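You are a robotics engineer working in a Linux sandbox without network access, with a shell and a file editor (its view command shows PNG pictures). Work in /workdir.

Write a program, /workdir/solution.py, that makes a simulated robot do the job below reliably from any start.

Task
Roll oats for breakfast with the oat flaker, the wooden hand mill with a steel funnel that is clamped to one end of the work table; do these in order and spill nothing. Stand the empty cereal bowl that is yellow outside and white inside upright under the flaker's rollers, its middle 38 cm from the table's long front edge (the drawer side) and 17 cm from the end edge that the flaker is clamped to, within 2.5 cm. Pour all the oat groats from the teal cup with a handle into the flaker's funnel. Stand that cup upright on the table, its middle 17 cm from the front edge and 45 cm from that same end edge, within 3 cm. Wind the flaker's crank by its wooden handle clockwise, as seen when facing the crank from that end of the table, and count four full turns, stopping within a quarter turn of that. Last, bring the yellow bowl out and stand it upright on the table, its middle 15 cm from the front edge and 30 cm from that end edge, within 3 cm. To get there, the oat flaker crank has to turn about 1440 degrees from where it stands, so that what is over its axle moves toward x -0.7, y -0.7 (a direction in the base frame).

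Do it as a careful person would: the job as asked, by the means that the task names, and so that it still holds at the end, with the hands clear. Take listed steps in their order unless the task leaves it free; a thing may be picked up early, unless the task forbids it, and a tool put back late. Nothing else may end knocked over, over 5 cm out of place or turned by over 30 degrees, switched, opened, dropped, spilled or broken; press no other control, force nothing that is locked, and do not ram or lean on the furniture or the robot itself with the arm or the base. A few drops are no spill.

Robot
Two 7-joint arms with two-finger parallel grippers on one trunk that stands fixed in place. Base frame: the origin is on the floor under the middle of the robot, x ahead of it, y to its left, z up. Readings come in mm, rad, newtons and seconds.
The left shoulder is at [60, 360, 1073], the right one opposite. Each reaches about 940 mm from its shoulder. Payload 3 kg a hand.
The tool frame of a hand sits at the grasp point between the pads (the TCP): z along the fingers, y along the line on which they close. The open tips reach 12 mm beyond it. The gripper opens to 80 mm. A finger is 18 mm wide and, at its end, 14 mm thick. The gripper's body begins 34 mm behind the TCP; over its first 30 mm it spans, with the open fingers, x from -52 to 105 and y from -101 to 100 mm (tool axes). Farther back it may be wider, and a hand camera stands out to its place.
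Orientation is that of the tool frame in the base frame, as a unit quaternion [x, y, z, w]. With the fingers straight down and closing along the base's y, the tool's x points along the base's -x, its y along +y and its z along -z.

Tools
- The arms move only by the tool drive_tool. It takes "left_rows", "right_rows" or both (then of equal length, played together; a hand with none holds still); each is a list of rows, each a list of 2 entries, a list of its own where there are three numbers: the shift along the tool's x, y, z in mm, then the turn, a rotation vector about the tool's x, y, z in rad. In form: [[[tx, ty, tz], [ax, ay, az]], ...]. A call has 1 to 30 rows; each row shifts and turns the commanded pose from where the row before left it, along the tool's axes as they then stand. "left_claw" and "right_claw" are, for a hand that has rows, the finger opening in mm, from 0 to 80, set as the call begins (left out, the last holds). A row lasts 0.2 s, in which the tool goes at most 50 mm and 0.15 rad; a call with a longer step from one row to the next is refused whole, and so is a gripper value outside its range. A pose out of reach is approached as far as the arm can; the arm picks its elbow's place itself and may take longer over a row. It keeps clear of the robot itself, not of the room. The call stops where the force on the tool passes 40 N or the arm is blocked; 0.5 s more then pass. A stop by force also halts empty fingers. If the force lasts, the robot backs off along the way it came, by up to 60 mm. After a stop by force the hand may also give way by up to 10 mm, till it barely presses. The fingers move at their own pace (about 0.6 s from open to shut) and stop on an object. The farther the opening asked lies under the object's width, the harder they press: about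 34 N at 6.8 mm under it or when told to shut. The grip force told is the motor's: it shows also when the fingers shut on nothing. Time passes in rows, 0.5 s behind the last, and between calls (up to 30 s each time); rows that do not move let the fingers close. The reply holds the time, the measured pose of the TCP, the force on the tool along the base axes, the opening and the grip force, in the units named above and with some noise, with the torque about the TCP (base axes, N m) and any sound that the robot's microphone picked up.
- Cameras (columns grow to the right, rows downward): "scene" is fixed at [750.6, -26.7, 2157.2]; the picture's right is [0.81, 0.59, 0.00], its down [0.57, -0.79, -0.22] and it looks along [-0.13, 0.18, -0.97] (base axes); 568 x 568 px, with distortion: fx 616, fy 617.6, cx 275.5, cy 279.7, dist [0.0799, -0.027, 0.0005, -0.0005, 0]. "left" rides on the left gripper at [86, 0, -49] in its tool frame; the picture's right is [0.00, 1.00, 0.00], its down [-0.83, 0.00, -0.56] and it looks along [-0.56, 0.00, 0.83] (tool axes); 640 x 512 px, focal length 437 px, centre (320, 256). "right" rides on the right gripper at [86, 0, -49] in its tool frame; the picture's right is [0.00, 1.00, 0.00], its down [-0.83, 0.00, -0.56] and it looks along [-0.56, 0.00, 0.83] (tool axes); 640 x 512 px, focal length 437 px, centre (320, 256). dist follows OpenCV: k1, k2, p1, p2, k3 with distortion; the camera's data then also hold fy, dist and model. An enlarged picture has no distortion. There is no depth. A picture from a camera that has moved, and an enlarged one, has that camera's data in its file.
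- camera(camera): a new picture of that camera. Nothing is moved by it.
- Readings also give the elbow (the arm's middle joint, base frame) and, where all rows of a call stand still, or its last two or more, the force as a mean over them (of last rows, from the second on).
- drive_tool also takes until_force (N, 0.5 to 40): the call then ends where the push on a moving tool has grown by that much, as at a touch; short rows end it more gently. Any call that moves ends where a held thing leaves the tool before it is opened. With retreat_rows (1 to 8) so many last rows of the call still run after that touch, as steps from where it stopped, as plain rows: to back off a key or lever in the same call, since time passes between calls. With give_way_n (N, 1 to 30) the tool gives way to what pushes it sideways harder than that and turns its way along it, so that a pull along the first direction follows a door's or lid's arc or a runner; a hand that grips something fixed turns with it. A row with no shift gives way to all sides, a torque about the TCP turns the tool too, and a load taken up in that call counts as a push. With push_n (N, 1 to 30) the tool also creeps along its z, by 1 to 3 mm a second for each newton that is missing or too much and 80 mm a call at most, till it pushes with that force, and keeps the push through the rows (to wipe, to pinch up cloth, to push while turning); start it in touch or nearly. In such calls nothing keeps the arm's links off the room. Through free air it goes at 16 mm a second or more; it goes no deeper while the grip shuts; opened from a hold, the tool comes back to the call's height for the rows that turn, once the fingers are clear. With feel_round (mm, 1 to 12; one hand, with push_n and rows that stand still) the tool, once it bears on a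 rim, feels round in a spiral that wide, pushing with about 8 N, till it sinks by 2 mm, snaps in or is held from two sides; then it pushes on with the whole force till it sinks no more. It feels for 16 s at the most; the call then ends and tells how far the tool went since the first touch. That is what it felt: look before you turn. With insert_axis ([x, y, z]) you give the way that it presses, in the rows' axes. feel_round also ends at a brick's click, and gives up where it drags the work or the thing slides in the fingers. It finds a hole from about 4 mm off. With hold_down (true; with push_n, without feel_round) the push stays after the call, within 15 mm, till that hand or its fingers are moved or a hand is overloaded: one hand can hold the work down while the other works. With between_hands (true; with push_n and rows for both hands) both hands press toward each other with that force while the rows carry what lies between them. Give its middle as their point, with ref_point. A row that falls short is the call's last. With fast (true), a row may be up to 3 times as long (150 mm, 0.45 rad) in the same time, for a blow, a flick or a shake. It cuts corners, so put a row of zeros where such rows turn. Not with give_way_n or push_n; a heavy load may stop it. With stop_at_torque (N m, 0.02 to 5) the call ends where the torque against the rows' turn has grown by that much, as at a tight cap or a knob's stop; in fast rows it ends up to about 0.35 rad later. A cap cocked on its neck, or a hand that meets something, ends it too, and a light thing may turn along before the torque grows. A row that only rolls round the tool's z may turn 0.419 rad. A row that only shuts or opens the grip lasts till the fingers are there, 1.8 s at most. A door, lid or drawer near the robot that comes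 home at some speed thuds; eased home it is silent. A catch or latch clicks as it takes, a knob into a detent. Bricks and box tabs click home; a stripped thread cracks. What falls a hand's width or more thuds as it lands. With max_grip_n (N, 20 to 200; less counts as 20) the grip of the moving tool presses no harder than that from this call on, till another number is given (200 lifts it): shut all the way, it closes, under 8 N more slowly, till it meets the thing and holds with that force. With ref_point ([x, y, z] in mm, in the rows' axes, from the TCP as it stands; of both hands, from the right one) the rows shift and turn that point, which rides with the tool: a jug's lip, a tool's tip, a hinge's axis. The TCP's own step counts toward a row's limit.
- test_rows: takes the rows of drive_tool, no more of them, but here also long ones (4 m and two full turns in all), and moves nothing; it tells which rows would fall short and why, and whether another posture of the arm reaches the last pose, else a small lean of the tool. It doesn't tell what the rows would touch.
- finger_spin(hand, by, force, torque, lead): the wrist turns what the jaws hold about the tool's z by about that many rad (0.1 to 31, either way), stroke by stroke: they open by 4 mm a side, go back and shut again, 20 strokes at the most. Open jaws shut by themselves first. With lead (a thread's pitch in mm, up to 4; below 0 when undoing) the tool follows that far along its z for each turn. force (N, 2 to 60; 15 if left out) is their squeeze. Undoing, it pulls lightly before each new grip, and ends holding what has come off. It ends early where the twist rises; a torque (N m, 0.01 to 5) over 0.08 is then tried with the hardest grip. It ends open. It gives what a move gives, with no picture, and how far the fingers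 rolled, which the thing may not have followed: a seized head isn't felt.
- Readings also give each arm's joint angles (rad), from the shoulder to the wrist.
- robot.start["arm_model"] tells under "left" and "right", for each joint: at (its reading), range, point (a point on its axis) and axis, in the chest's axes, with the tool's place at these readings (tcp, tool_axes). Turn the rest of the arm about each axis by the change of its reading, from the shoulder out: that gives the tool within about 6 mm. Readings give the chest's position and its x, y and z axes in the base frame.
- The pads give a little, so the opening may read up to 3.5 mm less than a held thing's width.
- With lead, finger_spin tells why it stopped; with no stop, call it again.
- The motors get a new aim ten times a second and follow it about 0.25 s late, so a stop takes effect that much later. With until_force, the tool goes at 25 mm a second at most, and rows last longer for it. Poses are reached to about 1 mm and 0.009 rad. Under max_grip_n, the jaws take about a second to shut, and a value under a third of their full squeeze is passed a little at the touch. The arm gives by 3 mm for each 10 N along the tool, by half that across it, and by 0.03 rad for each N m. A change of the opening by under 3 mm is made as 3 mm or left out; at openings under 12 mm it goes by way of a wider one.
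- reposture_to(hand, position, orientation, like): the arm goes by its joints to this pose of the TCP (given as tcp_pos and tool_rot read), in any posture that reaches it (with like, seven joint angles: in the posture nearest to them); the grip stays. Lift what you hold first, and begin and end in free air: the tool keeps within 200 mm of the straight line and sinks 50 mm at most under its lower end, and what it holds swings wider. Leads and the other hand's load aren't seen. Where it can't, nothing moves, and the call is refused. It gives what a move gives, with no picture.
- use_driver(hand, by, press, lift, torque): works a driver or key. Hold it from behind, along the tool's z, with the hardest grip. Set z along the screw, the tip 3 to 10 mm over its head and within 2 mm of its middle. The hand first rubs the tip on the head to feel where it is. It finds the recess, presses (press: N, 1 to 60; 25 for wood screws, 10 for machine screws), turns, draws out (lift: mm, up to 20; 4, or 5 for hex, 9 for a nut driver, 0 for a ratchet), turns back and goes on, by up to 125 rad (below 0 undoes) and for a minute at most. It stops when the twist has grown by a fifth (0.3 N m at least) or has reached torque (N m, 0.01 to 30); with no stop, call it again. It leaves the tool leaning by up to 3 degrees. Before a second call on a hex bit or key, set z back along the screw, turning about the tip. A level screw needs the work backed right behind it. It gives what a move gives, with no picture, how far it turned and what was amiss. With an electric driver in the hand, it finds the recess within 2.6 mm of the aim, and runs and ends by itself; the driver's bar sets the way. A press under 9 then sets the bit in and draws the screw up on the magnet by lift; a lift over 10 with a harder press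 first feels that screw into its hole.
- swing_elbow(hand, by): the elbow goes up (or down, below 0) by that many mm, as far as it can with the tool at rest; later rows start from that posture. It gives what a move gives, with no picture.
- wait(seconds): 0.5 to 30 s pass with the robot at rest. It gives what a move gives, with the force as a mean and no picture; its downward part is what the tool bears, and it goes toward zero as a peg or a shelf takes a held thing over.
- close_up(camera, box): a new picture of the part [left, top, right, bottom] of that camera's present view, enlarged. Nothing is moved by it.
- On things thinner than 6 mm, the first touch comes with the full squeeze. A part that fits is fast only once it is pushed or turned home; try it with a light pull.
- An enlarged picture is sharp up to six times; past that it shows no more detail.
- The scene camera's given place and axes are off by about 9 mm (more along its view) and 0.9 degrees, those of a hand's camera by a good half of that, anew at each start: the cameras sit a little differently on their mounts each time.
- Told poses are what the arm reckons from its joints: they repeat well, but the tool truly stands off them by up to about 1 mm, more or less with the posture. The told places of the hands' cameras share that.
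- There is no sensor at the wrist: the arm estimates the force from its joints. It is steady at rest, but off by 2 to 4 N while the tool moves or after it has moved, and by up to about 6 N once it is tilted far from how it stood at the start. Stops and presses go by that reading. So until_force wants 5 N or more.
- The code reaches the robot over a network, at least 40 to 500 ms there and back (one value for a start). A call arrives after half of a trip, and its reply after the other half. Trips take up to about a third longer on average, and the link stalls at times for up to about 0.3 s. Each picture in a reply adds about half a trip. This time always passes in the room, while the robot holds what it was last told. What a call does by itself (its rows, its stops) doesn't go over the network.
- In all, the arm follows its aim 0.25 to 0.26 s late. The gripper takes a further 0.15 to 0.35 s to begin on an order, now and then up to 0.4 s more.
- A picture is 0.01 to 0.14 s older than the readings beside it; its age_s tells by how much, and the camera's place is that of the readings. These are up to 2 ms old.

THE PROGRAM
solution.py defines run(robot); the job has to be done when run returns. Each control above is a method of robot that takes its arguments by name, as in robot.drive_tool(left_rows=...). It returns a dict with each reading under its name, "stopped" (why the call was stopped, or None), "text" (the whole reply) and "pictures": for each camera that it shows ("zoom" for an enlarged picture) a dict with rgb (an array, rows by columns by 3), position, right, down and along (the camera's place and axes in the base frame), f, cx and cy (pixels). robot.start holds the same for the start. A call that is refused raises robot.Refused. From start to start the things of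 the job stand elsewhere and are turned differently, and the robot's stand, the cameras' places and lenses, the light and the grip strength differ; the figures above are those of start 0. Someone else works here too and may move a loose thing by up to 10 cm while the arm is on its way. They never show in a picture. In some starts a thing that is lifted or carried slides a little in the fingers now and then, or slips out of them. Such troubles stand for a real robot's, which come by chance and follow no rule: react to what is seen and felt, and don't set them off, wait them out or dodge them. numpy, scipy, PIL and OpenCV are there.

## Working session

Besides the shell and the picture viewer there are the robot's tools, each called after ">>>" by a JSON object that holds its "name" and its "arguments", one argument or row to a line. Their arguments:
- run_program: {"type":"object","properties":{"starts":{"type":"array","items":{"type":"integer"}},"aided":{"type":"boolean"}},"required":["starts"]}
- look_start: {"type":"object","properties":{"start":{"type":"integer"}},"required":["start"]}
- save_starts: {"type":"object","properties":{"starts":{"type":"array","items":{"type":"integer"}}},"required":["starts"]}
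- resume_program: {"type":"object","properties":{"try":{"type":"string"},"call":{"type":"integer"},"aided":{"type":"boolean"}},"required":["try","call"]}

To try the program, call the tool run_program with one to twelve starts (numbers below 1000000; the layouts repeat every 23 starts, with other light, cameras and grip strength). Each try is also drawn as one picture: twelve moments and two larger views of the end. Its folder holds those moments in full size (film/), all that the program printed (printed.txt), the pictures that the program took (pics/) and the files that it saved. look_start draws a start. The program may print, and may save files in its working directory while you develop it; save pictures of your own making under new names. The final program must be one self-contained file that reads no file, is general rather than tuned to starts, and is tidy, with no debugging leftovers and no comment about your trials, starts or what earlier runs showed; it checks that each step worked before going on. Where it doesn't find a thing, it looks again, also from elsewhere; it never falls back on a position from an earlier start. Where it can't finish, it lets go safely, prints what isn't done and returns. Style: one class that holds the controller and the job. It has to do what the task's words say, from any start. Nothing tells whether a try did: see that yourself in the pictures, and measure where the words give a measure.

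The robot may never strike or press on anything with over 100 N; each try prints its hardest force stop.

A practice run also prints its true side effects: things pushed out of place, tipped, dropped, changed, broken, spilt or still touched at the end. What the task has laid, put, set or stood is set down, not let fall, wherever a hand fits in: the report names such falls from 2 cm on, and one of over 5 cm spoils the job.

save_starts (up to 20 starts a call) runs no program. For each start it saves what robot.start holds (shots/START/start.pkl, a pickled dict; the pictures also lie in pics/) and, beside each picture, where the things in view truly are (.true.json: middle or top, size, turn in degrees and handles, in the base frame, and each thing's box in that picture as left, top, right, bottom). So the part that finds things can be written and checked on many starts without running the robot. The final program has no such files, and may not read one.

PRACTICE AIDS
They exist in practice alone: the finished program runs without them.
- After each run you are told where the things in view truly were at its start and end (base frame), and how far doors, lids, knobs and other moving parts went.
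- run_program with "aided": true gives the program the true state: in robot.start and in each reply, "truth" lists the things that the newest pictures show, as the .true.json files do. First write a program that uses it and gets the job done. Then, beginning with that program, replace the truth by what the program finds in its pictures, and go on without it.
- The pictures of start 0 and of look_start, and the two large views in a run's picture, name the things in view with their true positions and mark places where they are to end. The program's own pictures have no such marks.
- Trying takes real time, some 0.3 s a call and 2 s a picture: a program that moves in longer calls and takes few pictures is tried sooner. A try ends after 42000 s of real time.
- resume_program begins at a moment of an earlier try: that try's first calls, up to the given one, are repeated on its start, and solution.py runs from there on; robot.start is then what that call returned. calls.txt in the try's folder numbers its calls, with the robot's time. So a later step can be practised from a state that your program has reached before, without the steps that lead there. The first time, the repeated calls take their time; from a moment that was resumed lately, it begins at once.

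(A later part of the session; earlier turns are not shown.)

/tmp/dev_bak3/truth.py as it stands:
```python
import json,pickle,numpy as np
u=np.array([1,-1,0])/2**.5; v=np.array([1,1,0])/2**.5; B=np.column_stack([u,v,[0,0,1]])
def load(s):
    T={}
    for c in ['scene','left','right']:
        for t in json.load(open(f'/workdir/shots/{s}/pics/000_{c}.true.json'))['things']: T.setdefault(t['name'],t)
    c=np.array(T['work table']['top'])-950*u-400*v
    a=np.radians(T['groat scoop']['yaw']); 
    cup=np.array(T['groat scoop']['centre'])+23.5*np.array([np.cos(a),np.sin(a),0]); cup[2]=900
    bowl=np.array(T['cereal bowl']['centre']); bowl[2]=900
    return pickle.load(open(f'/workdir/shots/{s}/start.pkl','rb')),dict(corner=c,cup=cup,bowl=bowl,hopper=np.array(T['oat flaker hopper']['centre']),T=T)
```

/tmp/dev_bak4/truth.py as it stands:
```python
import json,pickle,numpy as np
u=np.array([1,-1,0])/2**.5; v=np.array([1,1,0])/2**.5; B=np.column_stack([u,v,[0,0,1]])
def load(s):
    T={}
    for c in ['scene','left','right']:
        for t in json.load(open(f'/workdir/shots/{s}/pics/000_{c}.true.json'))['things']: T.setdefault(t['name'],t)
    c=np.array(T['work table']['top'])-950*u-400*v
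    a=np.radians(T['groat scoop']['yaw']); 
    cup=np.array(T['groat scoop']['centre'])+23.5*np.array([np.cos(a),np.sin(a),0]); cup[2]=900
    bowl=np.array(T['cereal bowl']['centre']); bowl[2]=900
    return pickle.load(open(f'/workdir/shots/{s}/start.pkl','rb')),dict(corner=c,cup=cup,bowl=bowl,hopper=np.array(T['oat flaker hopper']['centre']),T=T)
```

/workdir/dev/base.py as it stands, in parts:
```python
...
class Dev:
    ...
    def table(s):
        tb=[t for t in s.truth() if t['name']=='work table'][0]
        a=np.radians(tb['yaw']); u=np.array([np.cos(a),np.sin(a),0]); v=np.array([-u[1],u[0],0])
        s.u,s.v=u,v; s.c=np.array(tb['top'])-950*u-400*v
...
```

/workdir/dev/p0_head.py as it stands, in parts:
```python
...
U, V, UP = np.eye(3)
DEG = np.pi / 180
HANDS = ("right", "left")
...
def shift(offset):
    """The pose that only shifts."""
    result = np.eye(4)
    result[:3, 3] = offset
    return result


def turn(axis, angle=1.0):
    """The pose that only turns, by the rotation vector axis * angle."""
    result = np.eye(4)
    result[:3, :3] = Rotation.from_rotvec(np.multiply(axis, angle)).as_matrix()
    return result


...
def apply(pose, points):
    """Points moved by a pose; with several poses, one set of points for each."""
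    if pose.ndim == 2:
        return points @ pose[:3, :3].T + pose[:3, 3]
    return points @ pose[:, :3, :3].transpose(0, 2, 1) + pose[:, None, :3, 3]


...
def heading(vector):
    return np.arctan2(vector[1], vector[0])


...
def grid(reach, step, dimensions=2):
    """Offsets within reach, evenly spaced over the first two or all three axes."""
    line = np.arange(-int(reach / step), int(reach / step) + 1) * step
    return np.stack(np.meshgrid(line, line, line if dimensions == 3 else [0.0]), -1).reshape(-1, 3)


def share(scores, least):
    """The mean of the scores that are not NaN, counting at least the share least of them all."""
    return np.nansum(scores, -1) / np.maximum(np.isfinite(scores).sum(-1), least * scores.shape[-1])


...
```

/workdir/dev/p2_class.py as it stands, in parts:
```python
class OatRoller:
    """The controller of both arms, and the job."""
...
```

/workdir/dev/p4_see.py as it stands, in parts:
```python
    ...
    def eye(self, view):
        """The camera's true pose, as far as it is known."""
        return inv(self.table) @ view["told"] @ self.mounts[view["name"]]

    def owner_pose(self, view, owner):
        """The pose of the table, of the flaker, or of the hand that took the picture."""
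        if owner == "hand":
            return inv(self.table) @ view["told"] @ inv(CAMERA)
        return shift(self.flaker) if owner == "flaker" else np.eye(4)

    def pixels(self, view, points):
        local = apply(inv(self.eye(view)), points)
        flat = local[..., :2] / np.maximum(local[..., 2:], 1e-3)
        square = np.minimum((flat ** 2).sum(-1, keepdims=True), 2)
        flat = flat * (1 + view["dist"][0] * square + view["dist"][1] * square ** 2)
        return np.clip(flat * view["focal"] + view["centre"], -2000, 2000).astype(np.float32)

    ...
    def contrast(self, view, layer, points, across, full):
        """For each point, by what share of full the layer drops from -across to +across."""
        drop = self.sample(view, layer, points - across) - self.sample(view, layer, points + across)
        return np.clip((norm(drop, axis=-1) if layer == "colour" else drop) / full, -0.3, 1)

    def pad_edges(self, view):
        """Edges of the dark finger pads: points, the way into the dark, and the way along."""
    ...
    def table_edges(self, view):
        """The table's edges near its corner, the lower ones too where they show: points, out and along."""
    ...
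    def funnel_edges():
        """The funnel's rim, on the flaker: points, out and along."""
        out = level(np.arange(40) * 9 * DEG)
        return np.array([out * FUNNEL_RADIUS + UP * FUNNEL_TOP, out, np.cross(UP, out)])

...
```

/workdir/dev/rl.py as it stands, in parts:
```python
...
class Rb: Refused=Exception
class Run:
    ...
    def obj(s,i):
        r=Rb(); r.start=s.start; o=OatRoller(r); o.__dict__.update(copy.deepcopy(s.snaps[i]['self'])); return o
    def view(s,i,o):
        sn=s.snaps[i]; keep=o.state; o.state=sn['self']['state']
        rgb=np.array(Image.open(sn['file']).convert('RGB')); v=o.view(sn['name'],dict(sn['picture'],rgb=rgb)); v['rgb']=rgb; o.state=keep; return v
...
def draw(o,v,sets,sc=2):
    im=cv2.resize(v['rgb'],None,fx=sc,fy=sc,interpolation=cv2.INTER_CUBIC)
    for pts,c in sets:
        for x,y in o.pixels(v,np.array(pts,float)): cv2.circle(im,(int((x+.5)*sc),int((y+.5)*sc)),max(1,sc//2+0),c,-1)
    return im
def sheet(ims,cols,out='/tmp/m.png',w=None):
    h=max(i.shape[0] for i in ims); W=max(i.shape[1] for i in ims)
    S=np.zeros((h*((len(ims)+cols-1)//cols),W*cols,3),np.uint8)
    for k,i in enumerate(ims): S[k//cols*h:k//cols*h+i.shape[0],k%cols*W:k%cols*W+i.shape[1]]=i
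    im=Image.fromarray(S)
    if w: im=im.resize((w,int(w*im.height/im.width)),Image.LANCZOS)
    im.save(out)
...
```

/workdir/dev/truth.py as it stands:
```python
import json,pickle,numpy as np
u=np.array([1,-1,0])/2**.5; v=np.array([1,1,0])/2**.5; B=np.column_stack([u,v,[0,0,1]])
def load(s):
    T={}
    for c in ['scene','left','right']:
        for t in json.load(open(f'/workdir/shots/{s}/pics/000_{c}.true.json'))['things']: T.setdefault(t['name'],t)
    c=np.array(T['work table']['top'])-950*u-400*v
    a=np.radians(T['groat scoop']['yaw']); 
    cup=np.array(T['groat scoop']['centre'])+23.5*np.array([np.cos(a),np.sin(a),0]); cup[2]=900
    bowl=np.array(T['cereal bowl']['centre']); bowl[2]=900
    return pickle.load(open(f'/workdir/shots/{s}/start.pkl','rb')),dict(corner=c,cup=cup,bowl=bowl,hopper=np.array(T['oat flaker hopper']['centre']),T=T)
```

View /tmp/m.png

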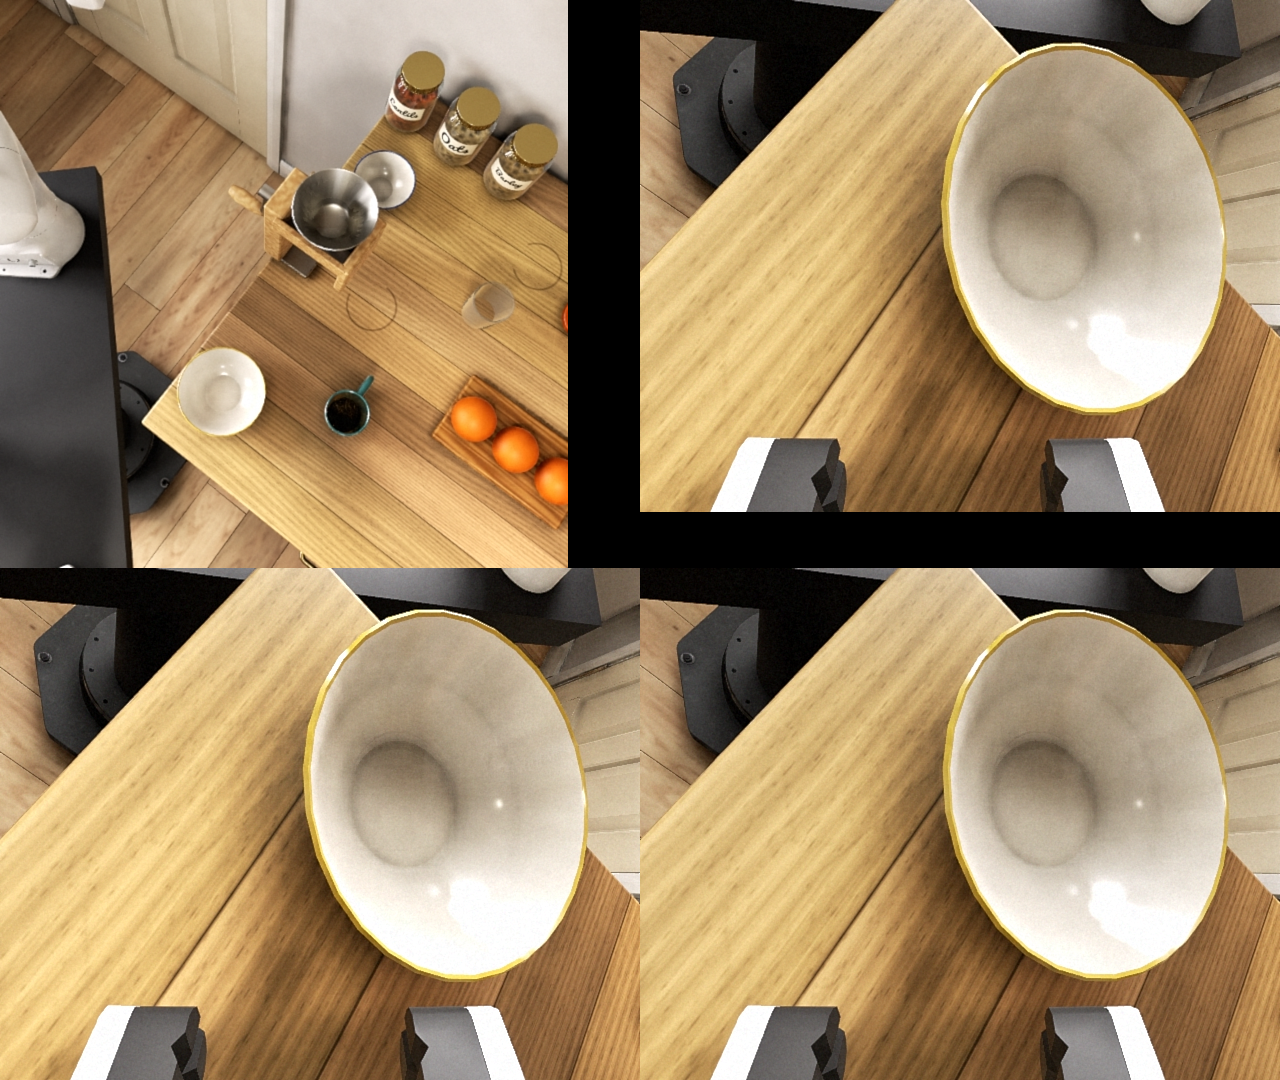

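```bash
cd /workdir && cat > /tmp/a1.py <<'EOF'
exec(open('/workdir/dev/rl.py').read())
R=Run('027_start216')
o=R.obj(9)
ims=[]
V_=[R.view(i,o) for i in (2,5,7,8,9)]
print(o.table[:3,3],heading(o.table[:,0])/DEG, R.T[:3,3])
print({k: np.r_[m[:3, 3], Rotation.from_matrix(m[:3, :3]).as_rotvec() / DEG] for k, m in o.mounts.items()})
angles = np.arange(-10, 10.1, 0.4) * DEG
turns = np.array([shift(o.flaker) @ turn(UP, angle) @ shift(-o.flaker) for angle in angles])
tot=0
print('ang  ',np.round(angles/DEG,1))
for v in V_:
    points,out,_=o.table_edges(v)
    sc=np.nansum(o.contrast(v,'colour',apply(turns,points),out*7,0.35),1); tot=tot+sc
    print(v['name'],sc.round().astype(int))
    ims.append(draw(o,v,[(points,(255,0,0)),(apply(shift(o.flaker),o.funnel_edges()[0]),(0,255,0))],2))
print(tot.round())
sheet(ims[:1]+ims[2:],2,w=1800)
EOF
python /tmp/a1.py
```

```text
[232.1 -48.1 900. ] -45.00000000000001 [233.4 -49.1 900. ]
{'scene': array([0. , 0. , 0. , 0.4, 1.2, 0.1]), 'right': array([ -9.6, -15. , -14.5,   0. ,   0. ,   0. ]), 'left': array([0.5, 2.1, 6.8, 0. , 0. , 0. ])}
ang   [-10.   -9.6  -9.2  -8.8  -8.4  -8.   -7.6  -7.2  -6.8  -6.4  -6.   -5.6  -5.2  -4.8  -4.4  -4.   -3.6  -3.2  -2.8  -2.4  -2.   -1.6  -1.2  -0.8  -0.4   0.    0.4   0.8   1.2   1.6   2.    2.4   2.8   3.2   3.6   4.
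   4.4   4.8   5.2   5.6   6.    6.4   6.8   7.2   7.6   8.    8.4   8.8   9.2   9.6  10. ]
right [25 28 27 26 25 28 28 26 27 26 28 31 31 32 34 35 34 32 26 31 26 25 31 27 24 21 22 22 24 20 20 18 20 20 21 19 21 26 24 19 19 22 20 19 18 19 20 17 19 18 18]
left [19 18 19 20 20 19 19 20 19 20 21 20 19 19 18 19 19 23 23 23 22 24 25 25 27 30 31 30 30 30 29 30 29 27 27 29 28 29 28 29 28 27 27 27 27 27 27 26 23 23 22]
left [23 22 22 23 23 23 23 24 25 24 24 25 25 25 24 23 22 21 20 20 20 21 20 21 24 25 26 27 26 25 23 23 23 23 25 26 25 25 23 23 22 18 18 17 16 15 16 14 13 13 12]
scene [18 19 19 18 18 19 20 20 20 20 21 22 22 21 21 20 18 18 21 22 21 21 24 28 29 30 30 30 30 29 28 26 25 24 22 21 20 18 17 15 14 13 12 11 11 10 11 11 11 10 10]
right [39 40 40 39 39 40 44 43 43 43 44 43 42 40 38 36 33 33 32 29 29 30 28 23 21 22 24 25 26 25 26 27 26 25 24 24 24 25 26 25 22 24 22 24 22 19 20 22 19 22 21]
[124. 126. 126. 126. 125. 129. 134. 133. 133. 134. 138. 140. 140. 136. 135. 133. 125. 128. 121. 126. 119. 121. 128. 123. 124. 128. 134. 134. 136. 129. 126. 125. 123. 119. 119. 119. 117. 122. 118. 111. 104. 105. 100.
  97.  94.  90.  93.  90.  85.  87.  83.]
```

View /tmp/m.png

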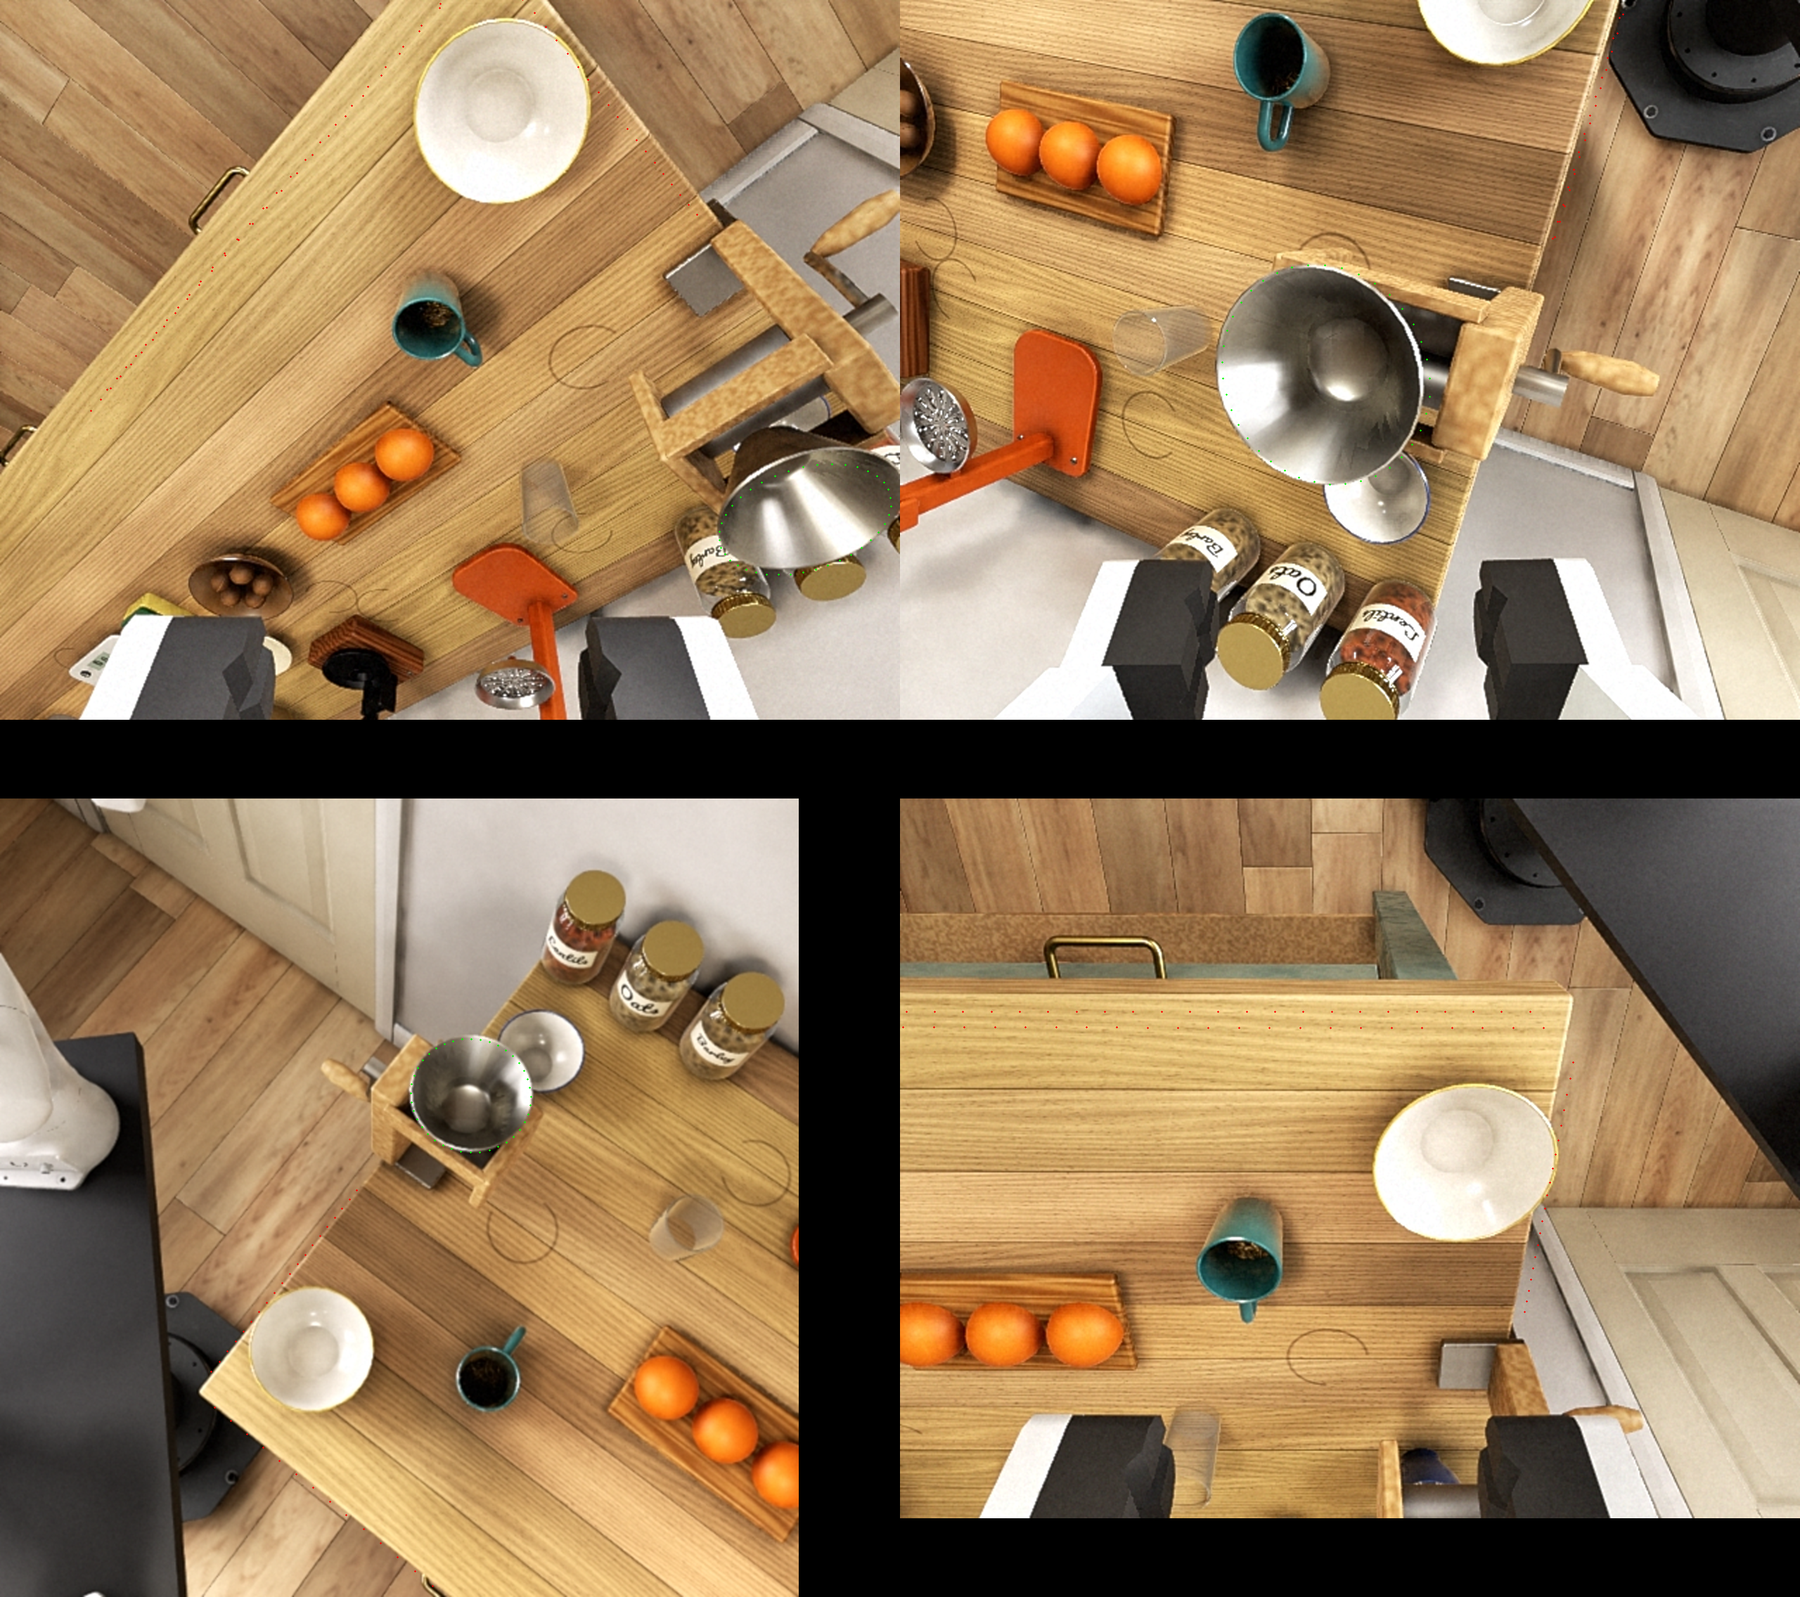

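```bash
cd /workdir && cat > /tmp/a1.py <<'EOF'
exec(open('/workdir/dev/rl.py').read())
R=Run('027_start216')
o=R.obj(9)
ims=[]
for i in (0,1,3,4):
    v=R.view(i,o); p,a,_=o.pad_edges(v)
    im=draw(o,v,[(apply(o.owner_pose(v,'hand'),p),(255,0,0))],2)
    m=o.mounts[v['name']]; o.mounts[v['name']]=np.eye(4)
    for x,y in o.pixels(v,apply(o.owner_pose(v,'hand'),p)): cv2.circle(im,(int(2*x),int(2*y)),2,(0,255,0),-1)
    o.mounts[v['name']]=m
    ims.append(im[600:])
sheet(ims,1,w=1280)
for name,ii in (('right',(0,1)),('left',(3,4))):
    o=R.obj(0); views=[R.view(i,o) for i in ii]
    offsets=grid(30,1.6,3); score=0; step=1.6
    for view in views:
        points, across, _ = o.pad_edges(view); hand=o.owner_pose(view,'hand')
        moved = apply(hand, points) - (offsets @ o.eye(view)[:3, :3].T)[:, None]
        score += share(o.contrast(view, "pads", moved, across @ hand[:3, :3].T * step, 0.6), 1.0)
    found=[]
    for k in np.argsort(-score)[:3000]:
        if all(norm(offsets[k]-f)>6 for f in found): found.append(offsets[k]); print(name,offsets[k],'%.2f'%(score[k]/2))
        if len(found)>6: break
EOF
python /tmp/a1.py
```

```text
right [ -9.6 -16.  -16. ] 0.70
right [ 3.2  0.  19.2] 0.65
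right [-12.8 -19.2 -22.4] 0.61
right [-1.6 -3.2 11.2] 0.58
right [-14.4 -22.4 -28.8] 0.57
right [ -9.6 -12.8  -9.6] 0.55
right [ 8.  -3.2 11.2] 0.53
left [0.  3.2 6.4] 1.00
left [ 4.8 -1.6 -1.6] 0.72
left [-1.6  0.   0. ] 0.69
left [ 4.8  4.8 14.4] 0.58
left [-1.6  3.2 12.8] 0.58
left [ 0.  -8.  14.4] 0.56
left [-4.8 -1.6 -6.4] 0.51
```

View /tmp/m.png

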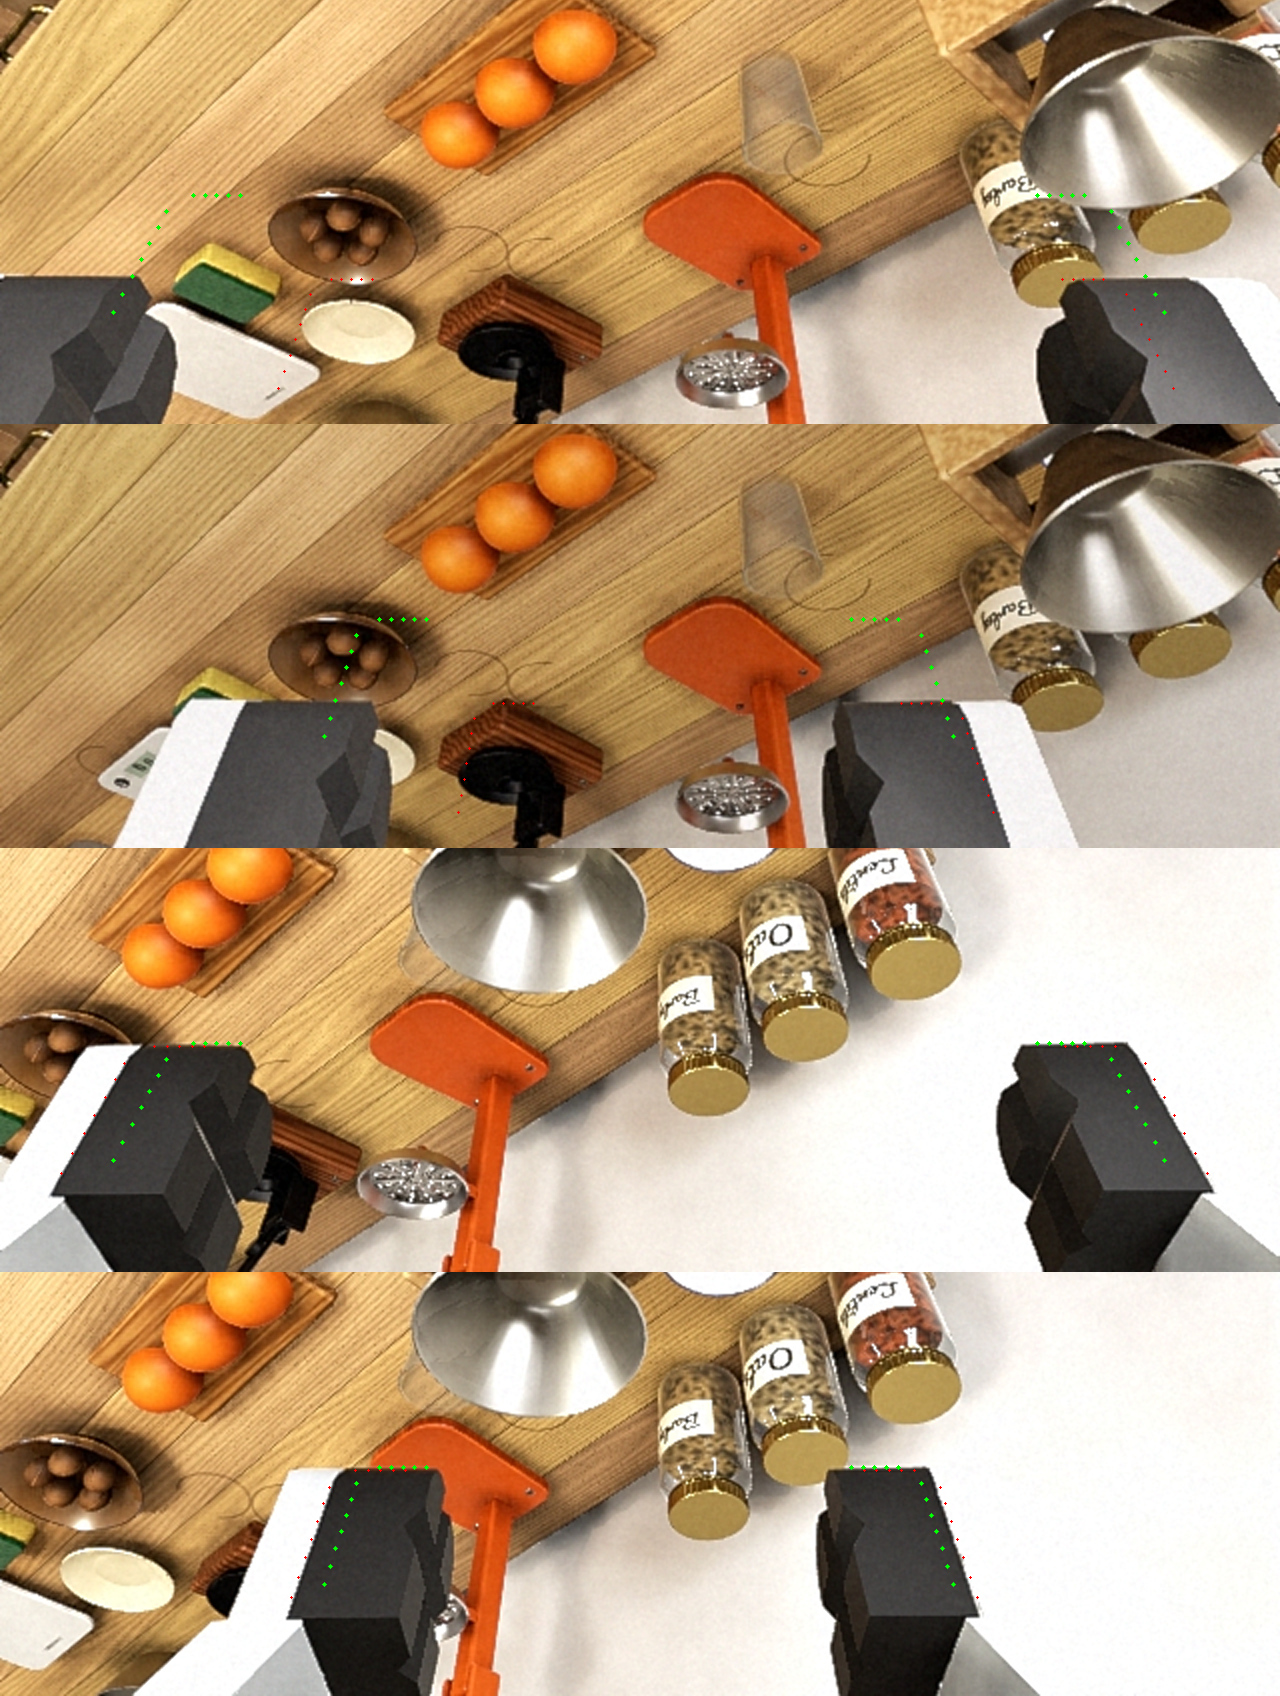

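```bash
cd /workdir && cat > /tmp/a2.py <<'EOF'
exec(open('/workdir/dev/rl.py').read())
M={'scene':[],'hand':[]}; seen=set()
for d in sorted(glob.glob('/workdir/runs/0[12]*_*')):
    if not os.path.exists(d+'/log.pkl'): continue
    st=d.split('start')[-1]
    if st in seen or st=='216': continue
    L=pickle.load(open(d+'/log.pkl','rb'))
    m=L['snaps'][-1]['self']['mounts']; seen.add(st)
    for k,x in m.items(): M['scene' if k=='scene' else 'hand'].append(np.r_[x[:3,3],Rotation.from_matrix(x[:3,:3]).as_rotvec()/DEG])
np.set_printoptions(precision=2)
for k,x in M.items():
    x=np.array(x); print(k,len(x),'mean',x.mean(0),'sd',x.std(0),'max',np.abs(x).max(0))
    print(np.sort(x[:,2]).round(0))
EOF
python /tmp/a2.py; ls shots | wc -l; ls shots | sort -n | tr '\n' ' '
```

```text
scene 76 mean [ 0.9  -2.64  2.93 -0.07 -0.1  -0.05] sd [3.14 2.79 8.2  0.45 0.44 0.43] max [ 8.78  8.24 22.79  1.2   0.9   1.46]
[-16. -15. -15. -10.  -9.  -9.  -8.  -8.  -7.  -7.  -7.  -7.  -6.  -5.  -4.  -3.  -3.  -3.  -3.  -2.  -2.  -2.  -1.  -1.  -1.  -0.   0.   0.   0.   1.   1.   1.   2.   2.   3.   3.   3.   3.   3.   4.   4.   4.   4.
   5.   5.   5.   5.   5.   6.   6.   6.   7.   7.   7.   8.   8.   8.   8.   9.  10.  10.  10.  11.  11.  12.  12.  12.  12.  14.  14.  14.  15.  17.  17.  22.  23.]
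hand 152 mean [ 0.14 -0.55  0.12 -0.17  0.05 -0.01] sd [3.17 3.07 6.2  0.3  0.3  0.27] max [ 9.5  10.81 12.49  0.75  1.02  0.75]
[-12. -12. -12. -12. -12. -12. -12. -11. -11. -11. -10. -10. -10.  -9.  -8.  -8.  -8.  -8.  -8.  -8.  -8.  -8.  -7.  -7.  -7.  -7.  -7.  -7.  -6.  -6.  -5.  -5.  -5.  -5.  -5.  -5.  -4.  -4.  -4.  -4.  -3.  -3.  -3.
  -3.  -3.  -3.  -3.  -3.  -3.  -3.  -3.  -2.  -2.  -2.  -2.  -2.  -2.  -2.  -2.  -1.  -1.  -1.  -1.  -1.  -1.  -1.  -0.  -0.  -0.  -0.  -0.  -0.   0.   0.   0.   0.   0.   1.   1.   1.   1.   1.   1.   1.   1.   1.
   1.   1.   1.   1.   1.   1.   2.   2.   2.   2.   2.   2.   2.   3.   3.   3.   3.   3.   3.   3.   3.   4.   4.   4.   4.   4.   4.   5.   5.   5.   5.   5.   6.   6.   6.   6.   6.   7.   7.   7.   7.   7.   7.
   7.   7.   8.   8.   8.   8.   8.   8.   9.   9.   9.   9.  10.  10.  10.  10.  11.  11.  11.  11.  11.  12.  12.]
40
0 1 2 3 4 5 6 7 8 9 10 11 12 13 14 15 16 17 18 19 20 21 22 23 24 25 26 27 28 29 30 31 32 33 34 35 36 37 38 39 
```

```bash
cd /workdir && cp -r dev /tmp/dev_bak5 && cat > /tmp/a3.py <<'EOF'
exec(open('/workdir/dev/rl.py').read())
import truth as TR
def pic(f):
    p=json.load(open(f[:-3]+'json')); p['rgb']=np.array(Image.open(f).convert('RGB')); return p
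def best2(o,views,mode):
    offsets=grid(26,1.6,3); score=0; step=1.6
    for view,other in zip(views,views[::-1]):
        points, across, _ = o.pad_edges(view); hand=o.owner_pose(view,'hand')
        moved = apply(hand, points) - (offsets @ o.eye(view)[:3, :3].T)[:, None]
        view['d']=view['pads']-other['pads']
        a=across @ hand[:3, :3].T * step
        if mode==0: c=o.contrast(view,'pads',moved,a,0.6)
        if mode==1: c=o.contrast(view,'d',moved,a,0.6)
        if mode==2: c=np.minimum(o.contrast(view,'d',moved,a,0.6),o.contrast(view,'pads',moved,a,0.6))
        score += share(c, 1.0 if mode==0 else 0.8)/2
    k=score.argmax(); far=norm(offsets-offsets[k],axis=1)>6
    return offsets[k],score[k],score[far].max()
out=[]
ds=sorted(glob.glob('/workdir/runs/02[126]_*'))
for d in ds:
    st=int(d.split('start')[-1]); start,t=TR.load(st%23); r=Rb(); r.start=start; o=OatRoller(r)
    for h in HANDS:
        fs=sorted(glob.glob(f'{d}/pics/*_{h}.png'))[:2]; views=[]
        for f,w in zip(fs,(80,40)):
            o.state[h+'_width']=w; views.append(o.view(h,pic(f)))
        res=[best2(o,views,m) for m in (0,1,2)]
        print(st,h,*[f'{x[0]} {x[1]:.2f} {x[2]:.2f} |' for x in res],flush=True); out.append([(x[1],x[1]-x[2]) for x in res])
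out=np.array(out); np.set_printoptions(precision=2); print(out.mean(0),np.sort(out,0)[:4])
EOF
OMP_NUM_THREADS=1 python /tmp/a3.py | tail -62
```

```text
157 left [ 0.  -4.8 -8. ] 1.00 0.82 | [ -1.6  -4.8 -11.2] 1.00 0.86 | [  0.   -6.4 -11.2] 0.99 0.74 |
166 right [-1.6  6.4  1.6] 0.92 0.69 | [-1.6 -9.6  1.6] 0.73 0.73 | [-1.6  6.4  1.6] 0.72 0.58 |
166 left [ 4.8 -1.6 -4.8] 0.97 0.69 | [ 4.8 -1.6 -6.4] 0.91 0.76 | [ 4.8 -1.6 -6.4] 0.90 0.65 |
167 right [-1.6  4.8 -4.8] 0.98 0.73 | [-1.6  4.8 -3.2] 0.89 0.77 | [-1.6  4.8  0. ] 0.88 0.76 |
167 left [-3.2 -3.2  3.2] 1.00 0.68 | [-1.6 -3.2  3.2] 1.00 0.71 | [-1.6 -3.2  3.2] 1.00 0.63 |
168 right [0. 0. 8.] 0.84 0.66 | [0. 0. 8.] 0.82 0.66 | [0. 0. 8.] 0.76 0.52 |
168 left [0.  0.  4.8] 0.90 0.68 | [0.  0.  6.4] 0.88 0.75 | [0.  0.  6.4] 0.85 0.65 |
170 right [ -1.6  -3.2 -12.8] 1.00 0.69 | [ -3.2  -1.6 -12.8] 0.99 0.75 | [ -3.2  -1.6 -12.8] 0.99 0.63 |
170 left [ 0.  -4.8 -4.8] 1.00 0.67 | [ 0.  -3.2 -3.2] 1.00 0.75 | [ 0.  -3.2 -3.2] 1.00 0.71 |
171 right [-1.6  0.  -3.2] 0.97 0.74 | [-1.6  0.  -1.6] 0.91 0.72 | [-1.6  0.  -1.6] 0.89 0.66 |
171 left [ 0.   4.8 -1.6] 1.00 0.69 | [ 0.   4.8 -3.2] 1.00 0.72 | [ 0.   4.8 -3.2] 1.00 0.64 |
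173 right [-1.6 -6.4  3.2] 0.88 0.79 | [-1.6 -6.4  4.8] 0.91 0.74 | [-1.6 -4.8  3.2] 0.86 0.72 |
173 left [1.6 4.8 9.6] 1.00 0.70 | [ 1.6  4.8 11.2] 1.00 0.69 | [ 1.6  6.4 11.2] 1.00 0.66 |
174 right [ 1.6 -3.2  4.8] 0.81 0.61 | [ 1.6 -3.2  9.6] 0.77 0.65 | [ 1.6 -3.2  6.4] 0.71 0.55 |
174 left [-1.6 -1.6  4.8] 0.88 0.66 | [-1.6 -1.6  3.2] 0.87 0.78 | [-1.6 -1.6  3.2] 0.84 0.65 |
175 right [-1.6  1.6  9.6] 0.99 0.79 | [-3.2  1.6  9.6] 0.97 0.75 | [-3.2  1.6  9.6] 0.97 0.71 |
175 left [-1.6  3.2  3.2] 1.00 0.75 | [-1.6  3.2  3.2] 0.98 0.74 | [-1.6  3.2  3.2] 0.98 0.70 |
176 right [ 1.6 -4.8  3.2] 0.92 0.66 | [ 1.6 -4.8  0. ] 0.95 0.75 | [ 1.6 -4.8  0. ] 0.88 0.58 |
176 left [  3.2   3.2 -14.4] 1.00 0.99 | [ 3.2  3.2 -8. ] 1.00 0.96 | [ 3.2  3.2 -9.6] 0.99 0.79 |
23 right [0.  1.6 3.2] 0.99 0.75 | [0.  1.6 4.8] 1.00 0.78 | [-1.6  1.6  4.8] 0.98 0.74 |
23 left [ 4.8 -3.2  9.6] 0.83 0.65 | [ 4.8 -1.6  9.6] 0.99 0.82 | [ 4.8 -3.2  9.6] 0.89 0.63 |
207 right [0.  0.  6.4] 1.00 0.77 | [1.6 0.  6.4] 0.98 0.74 | [1.6 0.  6.4] 0.98 0.72 |
207 left [-1.6 -1.6 -3.2] 0.98 0.71 | [-1.6 -1.6 -3.2] 0.96 0.76 | [-1.6 -1.6 -3.2] 0.95 0.69 |
208 right [1.6 1.6 1.6] 0.80 0.61 | [1.6 1.6 1.6] 0.75 0.66 | [1.6 1.6 1.6] 0.73 0.60 |
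208 left [-1.6  3.2  3.2] 1.00 0.71 | [-1.6  3.2  3.2] 0.98 0.75 | [-1.6  3.2  3.2] 0.98 0.67 |
209 right [ 6.4  0.  -9.6] 1.00 0.72 | [  6.4   0.  -11.2] 0.99 0.73 | [  6.4   0.  -11.2] 0.99 0.71 |
209 left [-3.2 -1.6  4.8] 0.98 0.76 | [-3.2 -1.6  8. ] 0.92 0.67 | [-3.2 -1.6  8. ] 0.89 0.59 |
210 right [ 1.6 -8.  -3.2] 0.86 0.62 | [ 3.2 -6.4 -3.2] 0.87 0.68 | [ 3.2 -6.4 -3.2] 0.79 0.57 |
210 left [-3.2  1.6 -6.4] 0.91 0.73 | [-3.2  1.6 -6.4] 0.94 0.71 | [-3.2  1.6 -6.4] 0.88 0.67 |
211 right [-1.6 -3.2  3.2] 0.87 0.79 | [-1.6 -3.2  4.8] 0.84 0.76 | [-1.6 -3.2  4.8] 0.83 0.72 |
211 left [ 4.8 -1.6 -3.2] 1.00 0.73 | [ 4.8 -1.6 -4.8] 1.00 0.74 | [ 4.8 -1.6 -3.2] 1.00 0.69 |
212 right [4.8 1.6 3.2] 0.92 0.67 | [4.8 1.6 3.2] 0.81 0.76 | [4.8 1.6 3.2] 0.80 0.66 |
212 left [-3.2  3.2  8. ] 0.99 0.69 | [-1.6  3.2  8. ] 0.85 0.72 | [-1.6  3.2  8. ] 0.84 0.65 |
213 right [ 3.2  1.6 11.2] 0.83 0.75 | [ 3.2  1.6 11.2] 0.91 0.71 | [ 3.2  1.6 11.2] 0.85 0.68 |
213 left [ 6.4 -1.6  1.6] 1.00 0.78 | [ 6.4 -3.2 -1.6] 1.00 0.73 | [ 6.4 -1.6  1.6] 1.00 0.77 |
214 right [-3.2  0.  -1.6] 0.91 0.65 | [-3.2  0.   1.6] 0.81 0.77 | [-3.2  0.   1.6] 0.79 0.72 |
214 left [0.  0.  1.6] 1.00 0.69 | [0.  0.  1.6] 0.99 0.72 | [0.  0.  1.6] 0.99 0.66 |
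215 right [-4.8  0.   6.4] 0.84 0.62 | [-4.8 -1.6  4.8] 0.81 0.64 | [-4.8  0.   6.4] 0.78 0.54 |
215 left [-3.2  4.8  1.6] 0.98 0.73 | [-3.2  4.8  0. ] 0.98 0.73 | [-3.2  4.8  0. ] 0.96 0.66 |
216 right [ -9.6 -16.  -16. ] 0.70 0.65 | [ 3.2  0.  19.2] 0.84 0.63 | [ 3.2  0.  19.2] 0.75 0.54 |
216 left [0.  1.6 4.8] 1.00 0.72 | [0.  1.6 4.8] 1.00 0.73 | [0.  1.6 4.8] 1.00 0.72 |
217 right [ -3.2  -4.8 -12.8] 0.94 0.69 | [-3.2 -3.2 -9.6] 0.96 0.73 | [ -3.2  -4.8 -12.8] 0.89 0.62 |
217 left [-4.8  6.4  4.8] 0.98 0.73 | [-6.4  4.8  6.4] 0.99 0.74 | [-6.4  6.4  4.8] 0.98 0.67 |
218 right [-4.8  4.8 -3.2] 0.83 0.69 | [ -1.6   1.6 -12.8] 0.74 0.72 | [ -1.6   1.6 -12.8] 0.66 0.66 |
218 left [11.2  0.   0. ] 0.92 0.63 | [11.2  0.   0. ] 0.99 0.67 | [11.2  0.   0. ] 0.96 0.60 |
[[0.94 0.22]
 [0.93 0.19]
 [0.91 0.24]] [[[0.7  0.  ]
  [0.73 0.  ]
  [0.66 0.  ]]

 [[0.77 0.01]
  [0.74 0.01]
  [0.71 0.07]]

 [[0.8  0.01]
  [0.75 0.04]
  [0.72 0.08]]

 [[0.81 0.05]
  [0.76 0.04]
  [0.73 0.11]]]
```

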